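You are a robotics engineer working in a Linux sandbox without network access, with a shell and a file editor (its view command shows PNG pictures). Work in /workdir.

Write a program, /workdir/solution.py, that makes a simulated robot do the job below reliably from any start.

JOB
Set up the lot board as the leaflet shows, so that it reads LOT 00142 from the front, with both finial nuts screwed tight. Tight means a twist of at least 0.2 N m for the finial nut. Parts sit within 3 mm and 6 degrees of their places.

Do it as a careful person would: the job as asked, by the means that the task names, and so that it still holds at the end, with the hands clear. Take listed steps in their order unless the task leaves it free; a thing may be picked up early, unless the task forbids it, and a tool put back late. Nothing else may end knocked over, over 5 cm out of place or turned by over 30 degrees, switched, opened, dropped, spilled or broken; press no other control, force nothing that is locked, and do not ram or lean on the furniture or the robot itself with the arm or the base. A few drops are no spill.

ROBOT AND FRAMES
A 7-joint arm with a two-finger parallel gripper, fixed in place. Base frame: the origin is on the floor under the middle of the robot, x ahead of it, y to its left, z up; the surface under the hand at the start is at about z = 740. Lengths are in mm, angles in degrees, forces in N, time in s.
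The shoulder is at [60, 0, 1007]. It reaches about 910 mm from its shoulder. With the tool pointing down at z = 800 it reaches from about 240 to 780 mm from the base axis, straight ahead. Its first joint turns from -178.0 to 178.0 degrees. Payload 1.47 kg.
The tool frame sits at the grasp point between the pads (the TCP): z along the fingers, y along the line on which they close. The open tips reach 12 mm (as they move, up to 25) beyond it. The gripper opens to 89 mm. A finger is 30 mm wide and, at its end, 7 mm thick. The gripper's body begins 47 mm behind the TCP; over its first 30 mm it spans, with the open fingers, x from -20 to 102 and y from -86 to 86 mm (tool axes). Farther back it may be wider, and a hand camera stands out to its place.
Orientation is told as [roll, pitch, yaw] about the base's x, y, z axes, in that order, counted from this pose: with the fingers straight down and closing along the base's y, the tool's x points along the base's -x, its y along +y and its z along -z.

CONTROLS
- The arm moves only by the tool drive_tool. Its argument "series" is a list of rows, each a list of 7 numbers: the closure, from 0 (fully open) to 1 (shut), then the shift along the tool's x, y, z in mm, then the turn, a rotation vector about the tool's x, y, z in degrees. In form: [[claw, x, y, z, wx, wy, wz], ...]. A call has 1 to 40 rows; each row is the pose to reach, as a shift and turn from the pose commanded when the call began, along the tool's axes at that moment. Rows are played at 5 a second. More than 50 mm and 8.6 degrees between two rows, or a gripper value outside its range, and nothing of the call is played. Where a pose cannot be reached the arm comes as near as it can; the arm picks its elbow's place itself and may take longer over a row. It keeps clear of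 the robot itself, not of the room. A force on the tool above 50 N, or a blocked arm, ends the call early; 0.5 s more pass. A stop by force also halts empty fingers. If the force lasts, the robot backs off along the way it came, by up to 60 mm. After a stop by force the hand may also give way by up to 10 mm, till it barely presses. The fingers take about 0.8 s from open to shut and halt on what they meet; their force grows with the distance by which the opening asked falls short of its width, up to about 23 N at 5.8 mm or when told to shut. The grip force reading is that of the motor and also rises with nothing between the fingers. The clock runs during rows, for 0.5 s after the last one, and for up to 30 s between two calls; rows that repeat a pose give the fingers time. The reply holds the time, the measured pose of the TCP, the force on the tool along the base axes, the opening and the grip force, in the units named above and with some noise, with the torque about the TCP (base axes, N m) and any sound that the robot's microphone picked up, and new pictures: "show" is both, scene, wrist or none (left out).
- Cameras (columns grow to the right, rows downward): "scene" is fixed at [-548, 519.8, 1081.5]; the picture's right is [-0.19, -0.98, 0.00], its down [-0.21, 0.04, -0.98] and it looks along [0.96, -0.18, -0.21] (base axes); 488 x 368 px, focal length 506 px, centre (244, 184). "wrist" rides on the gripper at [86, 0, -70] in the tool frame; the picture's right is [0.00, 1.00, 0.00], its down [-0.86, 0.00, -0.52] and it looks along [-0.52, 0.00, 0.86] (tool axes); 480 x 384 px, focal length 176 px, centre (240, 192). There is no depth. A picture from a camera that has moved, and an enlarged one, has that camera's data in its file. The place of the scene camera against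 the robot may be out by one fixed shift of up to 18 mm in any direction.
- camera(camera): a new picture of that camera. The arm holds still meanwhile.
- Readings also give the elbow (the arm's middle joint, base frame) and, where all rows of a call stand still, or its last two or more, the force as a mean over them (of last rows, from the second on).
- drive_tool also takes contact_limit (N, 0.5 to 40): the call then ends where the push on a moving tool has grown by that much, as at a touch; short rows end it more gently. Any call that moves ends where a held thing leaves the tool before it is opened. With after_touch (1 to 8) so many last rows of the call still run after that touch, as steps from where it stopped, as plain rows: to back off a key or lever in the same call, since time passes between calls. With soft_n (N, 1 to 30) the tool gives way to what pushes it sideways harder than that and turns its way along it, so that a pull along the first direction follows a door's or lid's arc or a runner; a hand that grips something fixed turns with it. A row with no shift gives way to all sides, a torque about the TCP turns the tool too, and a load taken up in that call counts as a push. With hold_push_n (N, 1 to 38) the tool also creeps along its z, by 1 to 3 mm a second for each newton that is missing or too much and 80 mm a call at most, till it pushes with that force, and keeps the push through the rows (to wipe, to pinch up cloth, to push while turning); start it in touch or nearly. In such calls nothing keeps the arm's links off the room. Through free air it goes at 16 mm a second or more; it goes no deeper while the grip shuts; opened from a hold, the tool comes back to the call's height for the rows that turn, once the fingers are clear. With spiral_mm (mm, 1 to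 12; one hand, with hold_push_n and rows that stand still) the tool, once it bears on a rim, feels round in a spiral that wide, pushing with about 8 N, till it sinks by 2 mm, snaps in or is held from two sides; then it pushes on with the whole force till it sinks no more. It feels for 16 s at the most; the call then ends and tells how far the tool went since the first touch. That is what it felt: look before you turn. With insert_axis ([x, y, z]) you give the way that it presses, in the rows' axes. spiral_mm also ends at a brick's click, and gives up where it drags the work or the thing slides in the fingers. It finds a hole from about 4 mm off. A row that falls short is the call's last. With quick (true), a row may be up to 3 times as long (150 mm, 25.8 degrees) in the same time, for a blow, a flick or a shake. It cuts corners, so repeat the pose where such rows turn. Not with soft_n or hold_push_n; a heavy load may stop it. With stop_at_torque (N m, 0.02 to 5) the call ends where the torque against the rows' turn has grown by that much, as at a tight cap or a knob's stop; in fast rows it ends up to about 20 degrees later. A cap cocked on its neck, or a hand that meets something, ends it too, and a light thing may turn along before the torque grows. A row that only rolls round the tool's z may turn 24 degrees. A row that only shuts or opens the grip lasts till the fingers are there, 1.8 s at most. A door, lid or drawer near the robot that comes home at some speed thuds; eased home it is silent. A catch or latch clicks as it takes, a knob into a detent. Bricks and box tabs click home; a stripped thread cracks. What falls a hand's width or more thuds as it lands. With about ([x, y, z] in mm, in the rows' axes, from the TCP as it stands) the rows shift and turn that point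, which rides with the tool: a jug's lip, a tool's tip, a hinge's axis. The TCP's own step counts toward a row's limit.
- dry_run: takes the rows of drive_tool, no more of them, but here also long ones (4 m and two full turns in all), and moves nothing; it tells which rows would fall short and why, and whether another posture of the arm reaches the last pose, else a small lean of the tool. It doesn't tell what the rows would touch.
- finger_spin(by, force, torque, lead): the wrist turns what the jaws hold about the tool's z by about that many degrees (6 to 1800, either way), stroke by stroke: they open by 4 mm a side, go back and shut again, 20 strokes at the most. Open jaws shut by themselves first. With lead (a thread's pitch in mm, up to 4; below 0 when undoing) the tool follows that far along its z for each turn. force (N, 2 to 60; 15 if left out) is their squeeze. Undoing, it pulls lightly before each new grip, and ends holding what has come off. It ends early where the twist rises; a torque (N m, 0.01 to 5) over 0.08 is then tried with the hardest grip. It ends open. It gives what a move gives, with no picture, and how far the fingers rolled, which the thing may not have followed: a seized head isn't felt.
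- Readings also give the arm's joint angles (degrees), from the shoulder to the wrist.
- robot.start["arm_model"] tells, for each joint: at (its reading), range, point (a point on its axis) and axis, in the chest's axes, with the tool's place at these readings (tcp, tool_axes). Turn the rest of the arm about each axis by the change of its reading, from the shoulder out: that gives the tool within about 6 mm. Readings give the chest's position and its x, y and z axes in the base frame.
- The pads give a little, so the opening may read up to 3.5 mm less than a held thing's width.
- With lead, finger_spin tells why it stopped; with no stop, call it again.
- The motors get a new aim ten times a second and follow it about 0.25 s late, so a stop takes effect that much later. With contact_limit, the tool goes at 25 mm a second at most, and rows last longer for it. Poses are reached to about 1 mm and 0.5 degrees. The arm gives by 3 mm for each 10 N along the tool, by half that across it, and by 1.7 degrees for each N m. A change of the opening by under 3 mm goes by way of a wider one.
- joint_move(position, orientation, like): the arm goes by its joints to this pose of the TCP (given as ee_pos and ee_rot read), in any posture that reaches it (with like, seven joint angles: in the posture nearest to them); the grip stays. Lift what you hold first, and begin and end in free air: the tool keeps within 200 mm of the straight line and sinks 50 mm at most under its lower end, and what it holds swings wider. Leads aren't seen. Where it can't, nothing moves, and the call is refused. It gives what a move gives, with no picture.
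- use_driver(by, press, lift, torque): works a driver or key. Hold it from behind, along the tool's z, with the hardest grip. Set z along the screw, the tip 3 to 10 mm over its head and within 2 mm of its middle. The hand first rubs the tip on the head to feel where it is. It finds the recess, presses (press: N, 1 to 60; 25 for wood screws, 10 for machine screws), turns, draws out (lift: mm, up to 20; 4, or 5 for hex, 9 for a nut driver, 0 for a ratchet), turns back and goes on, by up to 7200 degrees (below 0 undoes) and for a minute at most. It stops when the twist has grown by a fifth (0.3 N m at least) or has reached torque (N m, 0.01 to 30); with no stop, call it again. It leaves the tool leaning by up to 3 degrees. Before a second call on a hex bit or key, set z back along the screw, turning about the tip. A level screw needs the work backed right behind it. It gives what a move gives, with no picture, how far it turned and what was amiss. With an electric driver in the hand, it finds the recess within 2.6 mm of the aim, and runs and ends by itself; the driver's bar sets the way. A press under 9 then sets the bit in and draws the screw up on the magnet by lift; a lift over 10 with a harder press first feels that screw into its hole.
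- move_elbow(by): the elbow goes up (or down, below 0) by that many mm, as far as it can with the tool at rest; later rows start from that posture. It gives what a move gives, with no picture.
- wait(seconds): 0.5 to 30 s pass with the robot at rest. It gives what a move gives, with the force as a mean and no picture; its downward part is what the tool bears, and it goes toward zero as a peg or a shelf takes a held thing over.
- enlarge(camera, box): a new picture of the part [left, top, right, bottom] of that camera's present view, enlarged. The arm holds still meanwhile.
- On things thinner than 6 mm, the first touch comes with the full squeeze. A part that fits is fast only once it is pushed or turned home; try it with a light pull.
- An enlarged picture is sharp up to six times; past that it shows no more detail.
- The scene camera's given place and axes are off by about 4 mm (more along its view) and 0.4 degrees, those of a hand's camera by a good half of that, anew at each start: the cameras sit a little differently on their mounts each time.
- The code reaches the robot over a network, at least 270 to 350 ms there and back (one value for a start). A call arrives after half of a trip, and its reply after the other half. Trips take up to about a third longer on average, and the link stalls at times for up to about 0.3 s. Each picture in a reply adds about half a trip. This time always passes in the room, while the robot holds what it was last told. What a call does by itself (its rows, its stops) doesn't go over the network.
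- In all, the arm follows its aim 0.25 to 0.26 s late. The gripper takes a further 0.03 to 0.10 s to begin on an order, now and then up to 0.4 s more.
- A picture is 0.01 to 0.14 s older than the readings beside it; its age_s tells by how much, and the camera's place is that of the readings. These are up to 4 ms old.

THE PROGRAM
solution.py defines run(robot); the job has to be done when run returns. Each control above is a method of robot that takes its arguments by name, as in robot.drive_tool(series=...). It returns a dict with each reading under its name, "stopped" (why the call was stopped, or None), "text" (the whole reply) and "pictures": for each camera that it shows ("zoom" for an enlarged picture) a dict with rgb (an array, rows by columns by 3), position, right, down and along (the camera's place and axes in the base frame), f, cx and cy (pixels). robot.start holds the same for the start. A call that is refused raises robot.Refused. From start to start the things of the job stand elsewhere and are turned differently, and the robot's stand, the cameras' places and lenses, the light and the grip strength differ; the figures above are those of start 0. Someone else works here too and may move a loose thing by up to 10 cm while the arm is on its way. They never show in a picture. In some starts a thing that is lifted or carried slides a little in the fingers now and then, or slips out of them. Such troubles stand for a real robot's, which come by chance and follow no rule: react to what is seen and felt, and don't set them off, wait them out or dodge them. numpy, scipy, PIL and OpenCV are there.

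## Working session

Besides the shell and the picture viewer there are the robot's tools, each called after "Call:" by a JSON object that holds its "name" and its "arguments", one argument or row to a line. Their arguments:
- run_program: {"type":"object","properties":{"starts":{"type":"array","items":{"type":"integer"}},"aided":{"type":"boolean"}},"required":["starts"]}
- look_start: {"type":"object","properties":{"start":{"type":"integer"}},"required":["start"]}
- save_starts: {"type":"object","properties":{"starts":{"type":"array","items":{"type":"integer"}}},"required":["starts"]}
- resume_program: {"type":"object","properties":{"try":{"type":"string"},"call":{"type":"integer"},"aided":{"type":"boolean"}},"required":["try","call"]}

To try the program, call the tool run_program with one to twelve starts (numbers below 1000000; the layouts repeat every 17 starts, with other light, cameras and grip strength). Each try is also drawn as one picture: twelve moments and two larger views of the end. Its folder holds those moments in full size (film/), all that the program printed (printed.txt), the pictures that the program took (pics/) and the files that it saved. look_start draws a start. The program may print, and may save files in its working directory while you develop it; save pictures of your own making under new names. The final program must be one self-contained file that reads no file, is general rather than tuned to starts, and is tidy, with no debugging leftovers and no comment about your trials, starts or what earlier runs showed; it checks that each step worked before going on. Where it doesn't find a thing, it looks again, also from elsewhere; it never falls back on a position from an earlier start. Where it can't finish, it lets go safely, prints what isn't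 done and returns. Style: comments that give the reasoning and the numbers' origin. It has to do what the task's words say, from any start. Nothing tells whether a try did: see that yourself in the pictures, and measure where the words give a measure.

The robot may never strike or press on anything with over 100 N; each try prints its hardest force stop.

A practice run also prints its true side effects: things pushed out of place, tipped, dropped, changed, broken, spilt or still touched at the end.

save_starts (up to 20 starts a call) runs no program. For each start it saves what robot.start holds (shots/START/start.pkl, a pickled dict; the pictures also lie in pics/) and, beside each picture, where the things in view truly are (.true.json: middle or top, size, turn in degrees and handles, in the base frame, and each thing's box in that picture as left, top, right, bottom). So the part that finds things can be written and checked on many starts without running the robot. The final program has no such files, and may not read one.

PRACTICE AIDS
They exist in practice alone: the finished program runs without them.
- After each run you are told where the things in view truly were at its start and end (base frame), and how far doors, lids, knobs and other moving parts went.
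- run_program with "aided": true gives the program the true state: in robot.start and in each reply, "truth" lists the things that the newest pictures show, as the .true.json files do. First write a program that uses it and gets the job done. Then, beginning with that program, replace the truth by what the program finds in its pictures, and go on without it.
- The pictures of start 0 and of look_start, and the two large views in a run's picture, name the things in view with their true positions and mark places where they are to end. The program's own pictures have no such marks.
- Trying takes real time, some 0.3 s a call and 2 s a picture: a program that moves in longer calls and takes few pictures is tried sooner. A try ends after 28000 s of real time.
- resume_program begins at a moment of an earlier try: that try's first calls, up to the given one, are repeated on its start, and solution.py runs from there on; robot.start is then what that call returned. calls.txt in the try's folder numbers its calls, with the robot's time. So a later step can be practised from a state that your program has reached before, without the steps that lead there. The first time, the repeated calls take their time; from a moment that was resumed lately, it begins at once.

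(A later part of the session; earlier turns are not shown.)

```bash
cd /workdir && wc -l dev/p*.py && cat dev/p1_see.py
```

```text
   672 dev/p1_see.py
   223 dev/p2_arm.py
   714 dev/p3_job.py
   592 dev/p3_old.py
  2201 total
"""Sets up the lot board: tiles 0 0 1 4 2, the header bar, then both finial nuts.

Everything is found with the wrist camera: colour templates give a rough place, and
fitting a thing's edges gives the exact one. Lengths are in mm, angles in degrees.
A pose is a 4 x 4 matrix. A thing's own frame has its origin in the middle of its
foot, x along it (to the right as one reads it), z up, and its front towards -y.
"""
import cv2
import numpy as np
from scipy.optimize import least_squares
from scipy.spatial.transform import Rotation

# ---------------------------------------------------------------- the job's parts
NUMBER = "00142"
TABLE = 740.0                    # height of the table, as the task gives it

# Sizes measured on the parts.
TILE_W, TILE_T, TILE_H = 40.0, 6.0, 72.0
HOLDER_PITCH, HOLDER_FLOOR, HOLDER_TOP = 56.0, 6.0, 24.0
SLOT_PITCH, SLOT_FLOOR, SLOT_MOUTH = 50.0, 24.0, 72.0
STUD_X, POST_TOP, STUD_TOP = 142.0, 98.0, 139.0
BAR_L, BAR_T, BAR_H = 312.0, 22.0, 28.0
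NUT_D, NUT_H = 26.0, 34.0
SHEET_W, SHEET_H, SHEET_LEAN = 420.0, 297.0, 27.0   # the leaflet: A3, leaning back

# The leaflet gives each digit a colour. These are the hues in the plane of
# log(red/green) and log(green/blue), seen from the table's colour. 0 is white.
TILE_HUES = {"1": 84, "2": 48, "4": 153, "7": -127, "9": -38}


# ---------------------------------------------------------------- geometry
def pose(xyz=(0, 0, 0), yaw=0.0, pitch=0.0, roll=0.0):
    T = np.eye(4)
    T[:3, :3] = Rotation.from_euler("xyz", [roll, pitch, yaw], degrees=True).as_matrix()
    T[:3, 3] = xyz
    return T


def shift(x=0.0, y=0.0, z=0.0):
    return pose((x, y, z))


def nudge(six):
    """The pose made by three shifts and a rotation vector."""
    T = np.eye(4)
    T[:3, :3] = Rotation.from_rotvec(six[3:], degrees=True).as_matrix()
    T[:3, 3] = six[:3]
    return T


def six_of(T):
    return np.r_[T[:3, 3], Rotation.from_matrix(T[:3, :3]).as_rotvec(degrees=True)]


def inv(T):
    return np.linalg.inv(T)


def apply(T, points):
    return np.asarray(points, float) @ T[:3, :3].T + T[:3, 3]


def wrap(angle):
    return (angle + 180.0) % 360.0 - 180.0


def yaw_of(T):
    """Taken from the y axis, which stays level when a hand or a part leans."""
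    return np.degrees(np.arctan2(-T[0, 1], T[1, 1]))


def gap(A, B):
    return np.linalg.norm(A[:3, 3] - B[:3, 3])


def lattice(xs, ys, zs):
    return np.stack(np.meshgrid(xs, ys, zs, indexing="ij"), -1).reshape(-1, 3).astype(float)


def box(x, y, z):
    """Low and high corner; a single number stands for the range from -n to n."""
    return np.array([(-v, v) if np.isscalar(v) else sorted(v) for v in (x, y, z)], float).T


def hidden(points, boxes, eye):
    """Which points have one of the boxes between them and the eye."""
    ray = eye - points
    ray[np.abs(ray) < 1e-6] = 1e-6
    out = np.zeros(len(points), bool)
    for low, high in boxes:
        a, b = (low + 0.05 - points) / ray, (high - 0.05 - points) / ray
        enter, leave = np.minimum(a, b).max(1), np.maximum(a, b).min(1)
        out |= (leave > enter) & (leave > 0) & (enter < 1)
    return out


class Shape:
    """Boxes, upright rods (x, y, radius, z0, z1), level rings and balls (x, y, z, radius)."""

    def __init__(self, boxes=(), rods=(), rings=(), balls=(), covers=(), spacing=4.0):
        self.boxes, self.rods, self.rings, self.balls = [*boxes, *covers], rods, rings, balls
        self.points, self.tangents = [np.zeros((0, 3))], [np.zeros((0, 3))]
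        for low, high in boxes:
            for axis in range(3):
                count = max(2, round((high[axis] - low[axis]) / spacing))
                along = low[axis] + (np.arange(count) + 0.5) / count * (high[axis] - low[axis])
                edge = lattice(*[along if k == axis else (low[k], high[k]) for k in range(3)])
                self.points.append(edge)
                self.tangents.append(np.tile(np.eye(3)[axis], (len(edge), 1)))

    def outline(self, eye):
        """The points on edges that show from the eye, and each edge's direction."""
        points, tangents = list(self.points), list(self.tangents)
        turn = np.radians(np.arange(0, 360, 10))[:, None]
        ex, ey, ez = np.eye(3)
        circles = [(np.array([x, y, z]), r, ex, ey) for x, y, z, r in self.rings]
        for *centre, r in self.balls:
            view = eye - centre
            sine = r / np.linalg.norm(view)
            view = view * sine / r
            u = np.cross(view, ey) / np.linalg.norm(np.cross(view, ey))
            circles.append((centre + view * r * sine, r * np.sqrt(1 - sine ** 2), u, np.cross(view, u)))
        for centre, r, u, v in circles:
            points.append(centre + r * (np.cos(turn) * u + np.sin(turn) * v))
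            tangents.append(np.cos(turn) * v - np.sin(turn) * u)
        for x, y, r, z0, z1 in self.rods:
            side = np.cross(eye - (x, y, 0), ez)
            for sign in (-1, 1):
                points.append(lattice([x], [y], np.linspace(z0, z1, 10))
                              + sign * r * side / max(np.linalg.norm(side), 1e-6))
                tangents.append(np.tile(ez, (10, 1)))
        points, tangents = np.vstack(points), np.vstack(tangents)
        seen = ~hidden(points, self.boxes, eye)
        ray = (eye - points) / np.linalg.norm(eye - points, axis=1, keepdims=True)
        for *centre, r in self.balls:
            ahead = ((centre - points) * ray).sum(1)
            miss = np.linalg.norm(centre - points - ahead[:, None] * ray, axis=1)
            seen &= (ahead < 0) | (miss > r - 0.1)
        for x, y, r, z0, z1 in self.rods:
            probe = points + ray
            seen &= ((np.hypot(probe[:, 0] - x, probe[:, 1] - y) > r - 0.05)
                     | (probe[:, 2] > z1) | (probe[:, 2] < z0 - 2))
        return points[seen], tangents[seen]


def tile_box(x=0.0, z=0.0):
    return box((x - TILE_W / 2, x + TILE_W / 2), TILE_T / 2, (z, z + TILE_H))


def slot_x(slot):
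    return (slot - 2) * SLOT_PITCH


def frame_shape(tiles=0, bar=False):
    """The frame with its first tiles in, and with the header bar on.

    The sizes are those at which its rounded edges show. Tiles and bar have play, so
    they only hide what is behind them.
    """
    boxes = [box(164.7, 47.7, (0, 13.6)), box(154.8, 18.2, (13.6, 25.7)), box(131, (3.5, 8.5), (25.7, 67))]
    for x in (-STUD_X, STUD_X):
        boxes.append(box((x - 10.7, x + 10.7), 10.4, (25.7, 97)))
    for x in slot_x(np.arange(6) - 0.5):        # the brass strips flare forward at the top
        boxes.append(box((x - 8.1, x + 8.1), (-7, -3.3), (25.7, 65)))
        boxes.append(box((x - 8.1, x + 8.1), (-8.9, -5.2), (69, 70)))
    covers = [tile_box(slot_x(slot), SLOT_FLOOR) for slot in range(tiles)]
    if bar:
        covers.append(box(BAR_L / 2 + 1, BAR_T / 2 + 1, (POST_TOP - 1, POST_TOP + BAR_H)))
    return Shape(boxes, covers=covers)


def holder_length(places):
    return places * HOLDER_PITCH + 8


def holder_shape(places, tile_xs=()):
    half = holder_length(places) / 2
    boxes = [box(half, 25, (0, HOLDER_FLOOR))]
    boxes += [box(half, (side * 3.5, side * 16), (HOLDER_FLOOR, HOLDER_TOP)) for side in (-1, 1)]
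    return Shape(boxes + [tile_box(x, HOLDER_FLOOR) for x in tile_xs])


TILE = Shape([tile_box()], spacing=1.5)
BAR = Shape([box(BAR_L / 2, BAR_T / 2, (0, BAR_H))],
            rings=[(x, 0, BAR_H, 5) for x in (-STUD_X, STUD_X)])
NUT = Shape(rods=[(0, 0, 12.8, 2, 14)], rings=[(0, 0, 1.4, 12.5), (0, 0, 16.2, 12.5)],
            balls=[(0, 0, 23.3, 11.3)])


def tip_reach(opening):
    """How far the fingertips lie beyond the TCP: 24.5 mm when near shut, 12 when open."""
    return np.interp(opening, [30, 50, 70, 89], [24.5, 23, 19, 12])


def hand_boxes(opening):
    """Fingers, knuckles and palm in the tool frame, as far as the camera sees them."""
    tip, half = tip_reach(opening), opening / 2
    boxes = [box(40, 75, (-120, -47))]
    for side in (-1, 1):
        boxes.append(box(17, (side * (half - 0.5), side * (half + 11)), (-50, tip + 1.5)))
        boxes.append(box(22, (side * (half + 1), side * (half + 24)), (-50, tip - 28)))
        boxes.append(box(22, (side * 12, side * (half + 55)), (-60, tip - 52)))
    return boxes


# ---------------------------------------------------------------- pictures
def ramp(value, zero, one):
    return np.clip((value - zero) / (one - zero), 0, 1)


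# How much a colour (brightness, red over green, green over blue, each as a logarithm
# and less the table's) looks like a material. Each ramp lies between the values
# measured on that material and on the one most like it.
< truncated lines 257-401 >
... free=ON_TABLE, reaches=(5, 3, 2, 1), calibrate=False):
    """Moves the pose until the shape's edges lie on the pictures' edges.

    Returns the pose and its support: the share of the outline that has an edge right on
    it. As a long thing fits its own long edges anywhere, each free shift gets its own share
    and their geometric mean counts. With calibrate, the camera's error on its mount is solved for as well.
    """
    optics, free = views[0].optics, list(free)
    for reach in reaches:
        matches = [m for m in (find_edges(view, shape, T, reach) for view in views) if m]
        if sum(m["found"].sum() for m in matches) < 8:
            return T, 0.0
        found = np.concatenate([m["found"] for m in matches])

        def unpack(x):
            step = np.zeros(6)
            step[free] = x[:len(free)]
            return T @ nudge(step), optics.mount + (x[len(free):] if calibrate else 0)

        def misses(moved, mount=None):
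            return np.concatenate([((m["view"].project(apply(moved, m["points"]), mount)[0] - m["target"])
                                    * m["across"]).sum(1) * m["scale"] for m in matches])

        def costs(x):
            # Weak pulls keep what the pictures don't fix; the mount is good to
            # some 3 mm and 0.3 degrees.
            moved, mount = unpack(x)
            return np.r_[misses(moved, mount)[found], 0.05 * x, mount * [0.1, 0.1, 0.1, 1, 1, 1] * calibrate]

        T, optics.mount = unpack(least_squares(costs, np.zeros(len(free) + 6 * calibrate), loss="cauchy",
                                               f_scale=reach / 4, max_nfev=15).x)
    left = misses(T)
    close = found & (np.abs(left) < np.maximum(0.6, 0.8 * np.concatenate([m["scale"] for m in matches])))
    weights = [(misses(T @ shift(*np.eye(3)[k])) - left) ** 2 + 1e-9 for k in free if k < 3]
    shares = [np.average(close, weights=w) for w in weights]
    return T, np.prod(shares) ** (1 / len(shares))


def fit_near(views, shape, T, free, reaches, xs=(0,), ys=(0,), zs=(0,)):
    """The best fit from several starts, since parallel edges can catch a single one."""
    return max((fit(views, shape, T @ shift(*start), free, reaches) for start in lattice(xs, ys, zs)),
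               key=lambda result: result[1])


def hole_centre(view, T):
    """The point, within 5 mm of T, round which the colours change in rings; None if there is none.

    A chamfered hole shows several rims, 4 to 6 mm from its middle, and a fit of one circle
    would catch different ones on different sides.
    """
    ticks = np.arange(-12, 12.05, 0.1)
    points = apply(T, lattice(ticks, ticks, [0]))
    patch = view.colours(points).reshape(len(ticks), -1, 3).astype(np.float32)
    radius = np.hypot(*np.meshgrid(ticks, ticks))
    rings = [np.float32(abs(radius - r) < 0.15) for r in np.arange(3.8, 6.2, 0.3)]
    means = [cv2.filter2D(patch, -1, ring / ring.sum()) for ring in rings]
    contrast = np.sqrt((np.diff(means, axis=0) ** 2).sum((0, 3))) * (radius < 5)
    return points[contrast.argmax()] if contrast.max() > 0.3 else None      # holes 0.5 up, wood 0.1


def stud_centre(view, T):
    """The middle of the brightest brass near T; None if that isn't a stud's top.

    The flat top has 27 square mm; where no light glances off it, the whole stud's 50 look alike.
    """
    disc = lattice(*[np.arange(-7, 7.1, 0.2)] * 2, [0])
    disc = disc[np.hypot(*disc.T[:2]) < 7]
    for _ in range(5):
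        colours = view.colours(apply(T, disc)).T
        brass = MATERIALS["brass"](*colours)
        if (brass > 0.5).sum() < 100:
            return None
        weights = brass * ramp(colours[0] - np.percentile(colours[0, brass > 0.5], 80), -0.3, -0.15)
        T = T @ shift(*weights @ disc / weights.sum())
    return T[:3, 3] if 18 < weights.sum() * 0.2 ** 2 < 60 else None


# ---------------------------------------------------------------- rough places: colour
CELL = 3.0      # mm; a quarter of the narrowest band that a template tests


class Plan:
    """A square of the table as seen from above."""

    def __init__(self, views, middle, half):
        self.views = views
        self.axis = np.arange(-half, half + 1, CELL)
        self.cells = lattice(middle[0] + self.axis, middle[1] + self.axis, [TABLE])
        self.taken = np.zeros(len(self.cells), bool)

    def maps(self, height, *materials):
        values = np.nan_to_num(likeness(self.views, self.cells + [0, 0, height], *materials))
        values[:, self.taken] = 0
        return values.reshape(len(materials), len(self.axis), -1).astype(np.float32)

    def take(self, T, x, y):
        """Leaves a rectangle that is already explained out of later searches."""
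        low, high = box(x, y, 1e3)
        local = apply(inv(T), self.cells)
        self.taken |= ((local > low) & (local < high)).all(1)

    def match(self, terms, size, yaws, count=3):
        """The best few places as (score, pose).

        A term is (map, region, weight): the map's mean over the region, which is a
        test of a thing's own x and y.
        """
        ticks = np.arange(-np.ceil(size / CELL), np.ceil(size / CELL) + 1) * CELL
        cells = lattice(ticks, ticks, [0])
        best = np.full(terms[0][0].shape, -np.inf)
        best_yaw = np.zeros_like(best)
        for yaw in yaws:
            x, y, _ = apply(pose(yaw=-yaw), cells).T
            score = 0
            for values, region, weight in terms:
                kernel = region(x, y).reshape(len(ticks), -1).astype(np.float32)
                score = score + weight * cv2.filter2D(values, -1, kernel / kernel.sum(),
                                                      borderType=cv2.BORDER_CONSTANT)
            best_yaw[score > best] = yaw
            best = np.maximum(best, score)
        best, found = best.ravel(), []
        for _ in range(count):
            k = best.argmax()
            found.append((best[k], pose(self.cells[k], best_yaw.flat[k])))
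            best[np.linalg.norm(self.cells - self.cells[k], axis=1) < max(25, size / 5)] = -np.inf
        return found

    def match_slab(self, values, length, width, count=3):
        """An oblong of one material with none of it at its sides or ends.

        The bands start 9 mm out, as side faces show there when seen at a slant.
        """
        a, b = length / 2, width / 2
        terms = [(values, lambda x, y: (abs(x) < a) & (abs(y) < b), 1.0),
                 (values, lambda x, y: (abs(x) < a) & (abs(abs(y) - b - 15) < 6), -0.7),
                 (values, lambda x, y: (abs(abs(x) - a - 12) < 9) & (abs(y) < b), -0.3)]
        return self.match(terms, np.hypot(a + 22, b + 22), np.arange(0, 180, 2.5), count)


ROUGH = (9, 6, 4, 3, 2)     # edge reaches from a template's place, which is good to some 8 mm
ABOUT_TURN = pose(yaw=180)


def best_fit(views, shape, candidates, least_score, free=ON_TABLE):
    """Of the template matches, the one whose edges fit best; None if none does."""
    fits = [(*fit(views, shape, T, free, ROUGH), score) for score, T in candidates
            if score > least_score]
    fits = [(support + score, T) for T, support, score in fits if support > 0.3]
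    return max(fits, key=lambda pair: pair[0])[1] if fits else None


def find_frame(plan, shape):
    """The frame's pose. Its front is the side that has the brass strips."""
    T = best_fit(plan.views, shape, plan.match_slab(plan.maps(10, "dark wood")[0], 330, 96), 0.45)
    if T is None:
        return None
    return max((fit(plan.views, shape, T @ turn, reaches=(3, 2))[0] for turn in (np.eye(4), ABOUT_TURN)),
               key=lambda T: front_brass(plan.views, T))


def front_brass(views, T):
    tops = lattice(np.add.outer(slot_x(np.arange(6) - 0.5), [-4, 0, 4]).ravel(), [-7], [SLOT_MOUTH])
    return share(views, apply(T, tops), "brass")


def find_leaflet(plan):
    """The pose of the sheet's lower edge, where paper meets table over 420 mm."""
    paper, table = plan.maps(0, "paper", "table")
    half = SHEET_W / 2
    terms = [(paper, lambda x, y: (abs(x) < half) & (abs(y - 9) < 9), 1.0),
             (paper, lambda x, y: (abs(x) < half) & (abs(y + 9) < 9), -1.0),
             (paper, lambda x, y: (abs(abs(x) - half - 20) < 15) & (abs(y - 9) < 9), -0.5),
             (plan.maps(0, "dark wood")[0], lambda x, y: (abs(x) < half) & (abs(y - 80) < 40), 1.0)]
    score, T = plan.match(terms, half + 40, np.arange(0, 360, 3), 1)[0]
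    return T if score > 0.45 else None


def find_walls(plan, things):
    """Poses of the walls at the table's ends, with y pointing into the wall.

    The table's near edge gives its direction. An end is the first line across the table,
    beyond the things on it, at which the colour changes; a wall is grey beyond it.
    """
    table = likeness(plan.views, plan.cells, "table")[0].reshape(len(plan.axis), -1)
    slope = np.nan_to_num(np.stack(np.gradient(table), -1)).reshape(-1, 2)
    edge = np.linalg.norm(slope, axis=1) > 0.1

    def straightness(yaw):
        inward = pose(yaw=yaw)[:2, 1]
        votes, at = np.histogram(plan.cells[edge, :2] @ inward, np.arange(0, 450, 2 * CELL),
                                 weights=slope[edge] @ inward)
        return votes.max(), yaw, at[votes.argmax()]

    _, yaw, near = max(straightness(yaw) for yaw in np.arange(0, 360, 0.5))
    walls = []
    for side in (-1, 1):
        last = max(side * apply(pose(yaw=-yaw), things)[:, 0])
        strip = lattice(side * (last + np.arange(0, 400, 2)), near + np.arange(20, 400, 5), [TABLE])
        strip = apply(pose(yaw=yaw), strip)
        colours = np.full((len(strip), 3), np.nan)
        for view in sorted(plan.views, key=lambda view: view.shows(strip).sum()):
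            colours[view.shows(strip)] = view.colours(strip)[view.shows(strip)]
        colours = colours.reshape(200, -1, 3)
        steps = colours[4:] - colours[:-4]
        rows = np.flatnonzero(np.isfinite(steps[..., 0]).sum(1) > 12)
        change = np.linalg.norm(np.nanmedian(steps[rows], 1), axis=1)
        for row in rows[change > 0.1][:1]:      # bare table gives 0.04 at most, an end 0.18 or more
            if np.hypot(*np.nanmedian(colours[row + 4:row + 30], (0, 1))[1:]) < 0.16:
                walls.append(pose(yaw=yaw) @ pose((side * (last + 2 * row + 8), near, 0), -90 * side))
    return walls


def find_bar(plan):
    """The header bar's pose, which end is which not yet known."""
    wood = plan.maps(BAR_H / 2, "dark wood")[0]
    return best_fit(plan.views, BAR, plan.match_slab(wood, BAR_L, BAR_T), 0.4)


def find_nuts(plan):
    """Brass dots with table around them, which the frame's and the leaflet's brass lacks."""
    brass, table = plan.maps(NUT_H / 2, "brass", "table")
    terms = [(brass, lambda x, y: np.hypot(x, y) < 11, 1.0),
             (table, lambda x, y: abs(np.hypot(x, y) - 27) < 5, 0.6),
             (brass, lambda x, y: abs(np.hypot(x, y) - 27) < 5, -1.0)]
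    return [T for score, T in plan.match(terms, 33, [0], 2) if score > 1.15]      # full marks: 1.6


def read_tiles(views, T, places):
    """The tiles that stand in a holder, as (digit, x), told by the colour of their tops."""
    half = holder_length(places) / 2
    xs = np.arange(-half - 10, half + 11)
    digits = ["0", *TILE_HUES]
    tops = apply(T, lattice(xs, [0], [HOLDER_FLOOR + TILE_H - 1.5]))
    values = likeness(views, tops, *digits)
    inside, beside = np.ones(41), np.r_[np.ones(6), np.zeros(41), np.ones(6)]
    seen = np.maximum(np.convolve(np.isfinite(values[0]), inside, "same"), 25)   # part may be hidden
    scores = np.array([np.convolve(row, inside, "same") / seen - np.convolve(row, beside, "same") / 60
                       for row in np.nan_to_num(values)]) * (np.abs(xs) < half - 20)
    tiles = []
    while scores.max() > 0.45:
        row, k = np.unravel_index(scores.argmax(), scores.shape)
        tiles.append((digits[row], xs[k]))
        scores[:, np.abs(xs - xs[k]) < TILE_W] = 0
    return sorted(tiles, key=lambda tile: tile[1])


def fit_holder(views, T, places, tile_xs=None):
    """A holder's pose, support and tiles. Its many parallel edges call for several starts."""
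    if tile_xs is None:
        tile_xs = (np.arange(places) - (places - 1) / 2) * HOLDER_PITCH
    starts = [T @ pose((0, y, 0), yaw) for y in (-7, 0, 7) for yaw in (-2, 2)]
    T, support = max((fit(views, holder_shape(places, tile_xs), start, reaches=(6, 4, 2))
                      for start in starts), key=lambda result: result[1])
    return T, support, read_tiles(views, T, places)


def find_holders(plan, count=2):
    """The holders as (pose, places, tiles); the set has one for three tiles and one for four."""
    holders = []
    for _ in range(count):
        wood = plan.maps(HOLDER_TOP / 2, "light wood", *TILE_HUES)
        wood = np.minimum(wood[0] + 0.5 * wood[1:].sum(0), 1)       # tiles hide part of the wood
        # The short template also fits inside the long holder, so length earns a bonus.
        score, T, places = max(((*plan.match_slab(wood, holder_length(places), 44, 1)[0], places)
                                for places in (3, 4)), key=lambda c: c[0] + 0.04 * c[2])
        if score > 0.35:
            T, _, tiles = fit_holder(plan.views, T, places)
            plan.take(T, holder_length(places) / 2 + 10, 35)
            holders.append((T, places, tiles))
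    return holders


def face_brightness(view, T, xs, y, zs):
    """Brightness over the face of a thing that the view sees, and whether that is its front."""
    front = apply(inv(T), view.eye())[1] < 0
    points = apply(T, lattice(xs, [-y if front else y], zs))
    return view.colours(points)[view.shows(points), 0], front


def tile_facing(view, T):
    """The tile's pose, turned if need be so that its digit is on the front; None if unclear."""
    light, front = face_brightness(view, T, np.arange(-15, 16), TILE_T / 2, np.arange(26, 60))
    if len(light) < 500:
        return None
    ink = np.mean(light < np.percentile(light, 80) - 0.5)       # a digit inks a sixth or so
    note('ink', round(ink, 3), front)
    if 0.02 < ink < 0.05:
        return None
    return T if (ink >= 0.05) == front else T @ ABOUT_TURN


def bar_facing(view, T):
    """The bar's pose, turned so that the pale LOT plate is on its front; None if unclear."""
    zs = np.arange(8, 21)
    middle, front = face_brightness(view, T, np.arange(-32, 33), BAR_T / 2, zs)
    flanks, _ = face_brightness(view, T, np.r_[-75:-50, 50:75], BAR_T / 2, zs)
    if len(middle) < 400 or len(flanks) < 200:
        return None
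    paler = np.percentile(middle, 70) - np.percentile(flanks, 70)
    note('paler', round(paler, 3), front)
    if 0.2 < paler < 0.35:
        return None
    return T if (paler >= 0.35) == front else T @ ABOUT_TURN


LOG = []


def note(*a):
    LOG.append(' '.join(str(np.round(np.asarray(x, float), 2).tolist() if isinstance(x, (np.ndarray, float, np.floating)) else x) for x in a))


def tell(T):
    return np.r_[T[:3, 3], yaw_of(T)]
```

```bash
cd /workdir && cat dev/p2_arm.py
```

```text
# ---------------------------------------------------------------- the arm
SHOULDER = np.array([60.0, 0.0])
FINGERS_DOWN = np.diag([-1.0, 1.0, -1.0, 1.0])
CAMERA_ON_HAND = np.array([86.0, 0.0, -70.0])
FULL_OPENING = 88.5


class Trouble(Exception):
    """A step has failed in a way that another try may mend."""


class Dropped(Trouble):
    """The thing in the fingers has left them."""


class GiveUp(Exception):
    """The job can't be finished."""


def hand(xyz, yaw, lean=0.0):
    """A tool pose with the fingers down; lean swings their tips towards the camera's side."""
    return pose(xyz, yaw) @ FINGERS_DOWN @ pose(pitch=lean)


def raised(T, by):
    return shift(z=by) @ T


def at_height(T, z):
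    return raised(T, z - T[2, 3])


def polar(T):
    x, y = T[:2, 3] - SHOULDER
    return np.hypot(x, y), np.degrees(np.arctan2(y, x))


def from_polar(radius, bearing, z):
    return np.r_[SHOULDER + radius * pose(yaw=bearing)[:2, 0], z]


def wrist_roll(T):
    """Roughly the last joint's angle at a pose, with the elbow up. It ends at 175 degrees."""
    return wrap(polar(T)[1] - yaw_of(T) - 180)


def stretch(T):
    """The wrist joint's distance from the shoulder, 649 mm at full stretch (from arm_model).

    That joint lies 247 mm behind the TCP and 76 mm off the tool's axis, on the shoulder's side.
    """
    top = apply(T, (0, 0, -247)) - (*SHOULDER, 1007)
    along = top @ T[:3, 2]
    return np.hypot(along, np.sqrt(top @ top - along ** 2) - 76)


def within_reach(T):
    """The pose with its fingers swung outwards as far as is needed to reach it."""
    about = pose(T[:3, 3], polar(T)[1])
    for _ in range(60):
        if stretch(T) < 630:
            break
        T = about @ pose(pitch=-0.5) @ inv(about) @ T
    return T


def hand_hull(opening):
    """Points on the hand in the tool frame: fingers, palm, camera, the box opposite it, wrist."""
    tip, half = tip_reach(opening), opening / 2
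    both = np.array([-1, 1])
    return np.vstack([
        lattice([-15, 0, 15], both * (half + 7), [tip, tip - 15]),
        lattice([-17, 0, 17], both * (half + 18), [tip - 30, tip - 50]),
        lattice([-20, 0, 20], np.linspace(-1, 1, 11) * (55 + 0.7 * half), [-47, -77]),
        lattice(np.linspace(20, 102, 8), np.linspace(-24, 24, 5), [-47, -75, -100]),
        lattice([-62, -45], [-18, 0, 18], [-80, -120]),
        *[apply(pose(yaw=yaw), lattice([48], [0], [-90, -125, -160, -220, -285])) for yaw in range(0, 360, 30)]])


class Arm:
    """Moves to poses in the base frame, always reckoned from the measured pose."""

    def __init__(self, robot):
        self.robot, self.optics = robot, Optics()
        self.claw = 0.0
        self.load = None        # the Part in the fingers
        self.read(robot.start)

    def read(self, reply):
        self.reply = reply
        roll, pitch, yaw = reply["ee_rot"]
        self.T = pose(reply["ee_pos"], yaw, pitch, roll) @ FINGERS_DOWN
        self.opening = reply["gripper_width"]
        return reply

    def ask(self, control, **arguments):
        try:
            return self.read(control(**arguments))
        except self.robot.Refused as why:
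            raise Trouble(f"the arm refused a move: {why}")

    def drive(self, poses, **options):
        """Plays the poses as rows; tells whether the call was stopped early."""
        rows = [[float(self.claw), *map(float, six_of(inv(self.T) @ T))] for T in poses]
        reply = self.ask(self.robot.drive_tool, series=rows, **options)
        if reply["stopped"] and 'as much as was asked' not in reply["stopped"]:
            note('STOP', reply["stopped"], tell(self.T), self.opening, reply['time_s'])
        # The pads give 3.5 mm at most, and a nut's ball is 4 mm thinner than its drum.
        if self.load and self.opening < max(2, self.load.thickness - 8):
            note('DROP', reply['text'])
            raise Dropped(f"the {self.load.name} slipped out of the fingers")
        return bool(reply["stopped"])

    def follow(self, poses, **options):
        """Plays a path of any length; tells whether it was stopped early."""
        poses = [within_reach(T) for T in poses]
        while poses:
            # A call takes 40 rows, and a rotation vector less than half a turn.
            count = 1
            while (count < min(len(poses), 40)
                   and np.linalg.norm(six_of(inv(self.T) @ poses[count])[3:]) < 160):
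                count += 1
            if self.drive(poses[:count], **options):
                return True
            if gap(self.T, poses[count - 1]) > 15:
                note('SHORT', self.reply['text'], tell(poses[count - 1]), stretch(poses[count - 1]))
                raise Trouble("the arm fell short of a pose")
            poses = poses[count:]
        return False

    def line(self, goal, step=30.0, **options):
        """A straight move in steps of so many mm; tells whether it was stopped early."""
        move = six_of(inv(self.T) @ goal)
        count = int(max(np.linalg.norm(move[:3]) / step, np.linalg.norm(move[3:]) / 6)) + 1
        return self.follow([self.T @ nudge(move * (k + 1) / count) for k in range(count)], **options)

    def free_line(self, goal, step=30.0):
        if self.line(goal, step):
            raise Trouble(f"a move was stopped: {self.reply['stopped']}")

    def ease(self, goal):
        """Slowly up to a touch, giving way sideways, so that chamfers can lead a part in."""
        self.line(goal, 2, contact_limit=8, soft_n=2)

    def settle(self, goal, point=(0, 0, 0), within=0.5):
        """Corrects the joints' play until a point in the tool frame is where it should be."""
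        for _ in range(4):
            if (np.linalg.norm((apply(self.T, point) - apply(goal, point))[..., :2], axis=-1).max() < within
                    and gap(self.T, goal) < 1.5):
                break
            self.free_line(goal)

    def swing_path(self, goal, inset=0.0):
        """An arc round the shoulder, eased at both ends, that keeps the wrist within its range.

        inset draws the middle of the arc towards the shoulder.
        """
        def parts(T):
            return np.array([*polar(T), T[2, 3], wrist_roll(T)])

        def tilt(T):
            return six_of(inv(hand(T[:3, 3], yaw_of(T))) @ T)

        start, end = parts(self.T), parts(goal)
        joint = self.reply["joint angles"][6]
        start[3] = joint + wrap(start[3] - joint)
        change, tilting = end - start, tilt(goal) - tilt(self.T)
        length = np.linalg.norm([abs(change[0]) + 3 * inset, change[2],
                                 np.radians(change[1]) * max(start[0], end[0])])
        turn = np.linalg.norm([change[1] - change[3], *tilting[3:]])
        count = int(1.57 * max(length / 42, turn / 7)) + 1        # easing peaks at pi/2 of the mean
        poses = []
        for t in (1 - np.cos(np.pi * np.arange(1, count + 1) / count)) / 2:
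            radius, bearing, z, roll = start + t * change
            poses.append(hand(from_polar(radius - inset * np.sin(np.pi * t), bearing, z),
                              bearing - roll - 180) @ nudge(tilt(self.T) + t * tilting))
        return poses

    def open_to(self, opening):
        claw = np.clip(1 - opening / FULL_OPENING, 0, 1)
        if claw != self.claw:
            self.claw = claw
            self.drive([self.T] * 4)

    def pixels(self, T, points):
        """Where points would fall in the whole wrist picture from a tool pose, and their depth."""
        local = apply(inv(T @ self.mounting), points)
        depth = np.maximum(local[:, 2:], 30)
        return self.lens[1:] + self.lens[0] * local[:, :2] / depth, depth

    def would_show(self, T, points):
        """The share of the points that the camera would see from a tool pose."""
        inside = (np.abs(self.pixels(T, points)[0] / self.lens[1:] - 1) < 0.92).all(1)
        return np.mean(inside & ~hidden(apply(inv(T), points), hand_boxes(self.opening), CAMERA_ON_HAND))

    def look(self, points=None, margin=15.0):
        """A wrist picture, enlarged to the given points plus a margin in mm."""
        if points is None:
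            return self.picture((100, 0, 380, 224))         # all that lies above the fingertips
        pixels, depth = self.pixels(self.T, points)
        pad = self.lens[0] * margin / depth
        size = 2 * self.lens[1:]
        low, high = np.clip((pixels - pad).min(0), 0, size), np.clip((pixels + pad).max(0), 0, size)
        half = size / 2 * np.clip(((high - low) / size).max(), 1 / 6, 1)    # sharp up to six times
        middle = np.clip((low + high) / 2, half, size - half)
        return self.picture((*(middle - half), *(middle + half)))

    def picture(self, area):
        reply = self.robot.enlarge(camera="wrist", box=[int(round(v)) for v in area])
        picture = reply["pictures"]["zoom"]
        self.truth = reply.get('truth')
        view = View(picture, self.T, self.opening, self.optics)
        DUMP.append(dict(tool=self.T, opening=self.opening, mount=self.optics.mount.copy(), tint=self.optics.tint, truth=self.truth, in_hand=self.load.in_hand if self.load else None, load=self.load.name if self.load else None))
        if self.load:
            view.screens.append((self.T @ self.load.in_hand, self.load.screen))
        return view

    def learn_camera(self):
        picture = self.robot.start["pictures"]["wrist"]
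        self.mounting = inv(self.T) @ View(picture, self.T, self.opening, self.optics).given
        self.lens = np.array([picture["f"], picture["cx"], picture["cy"]])
```

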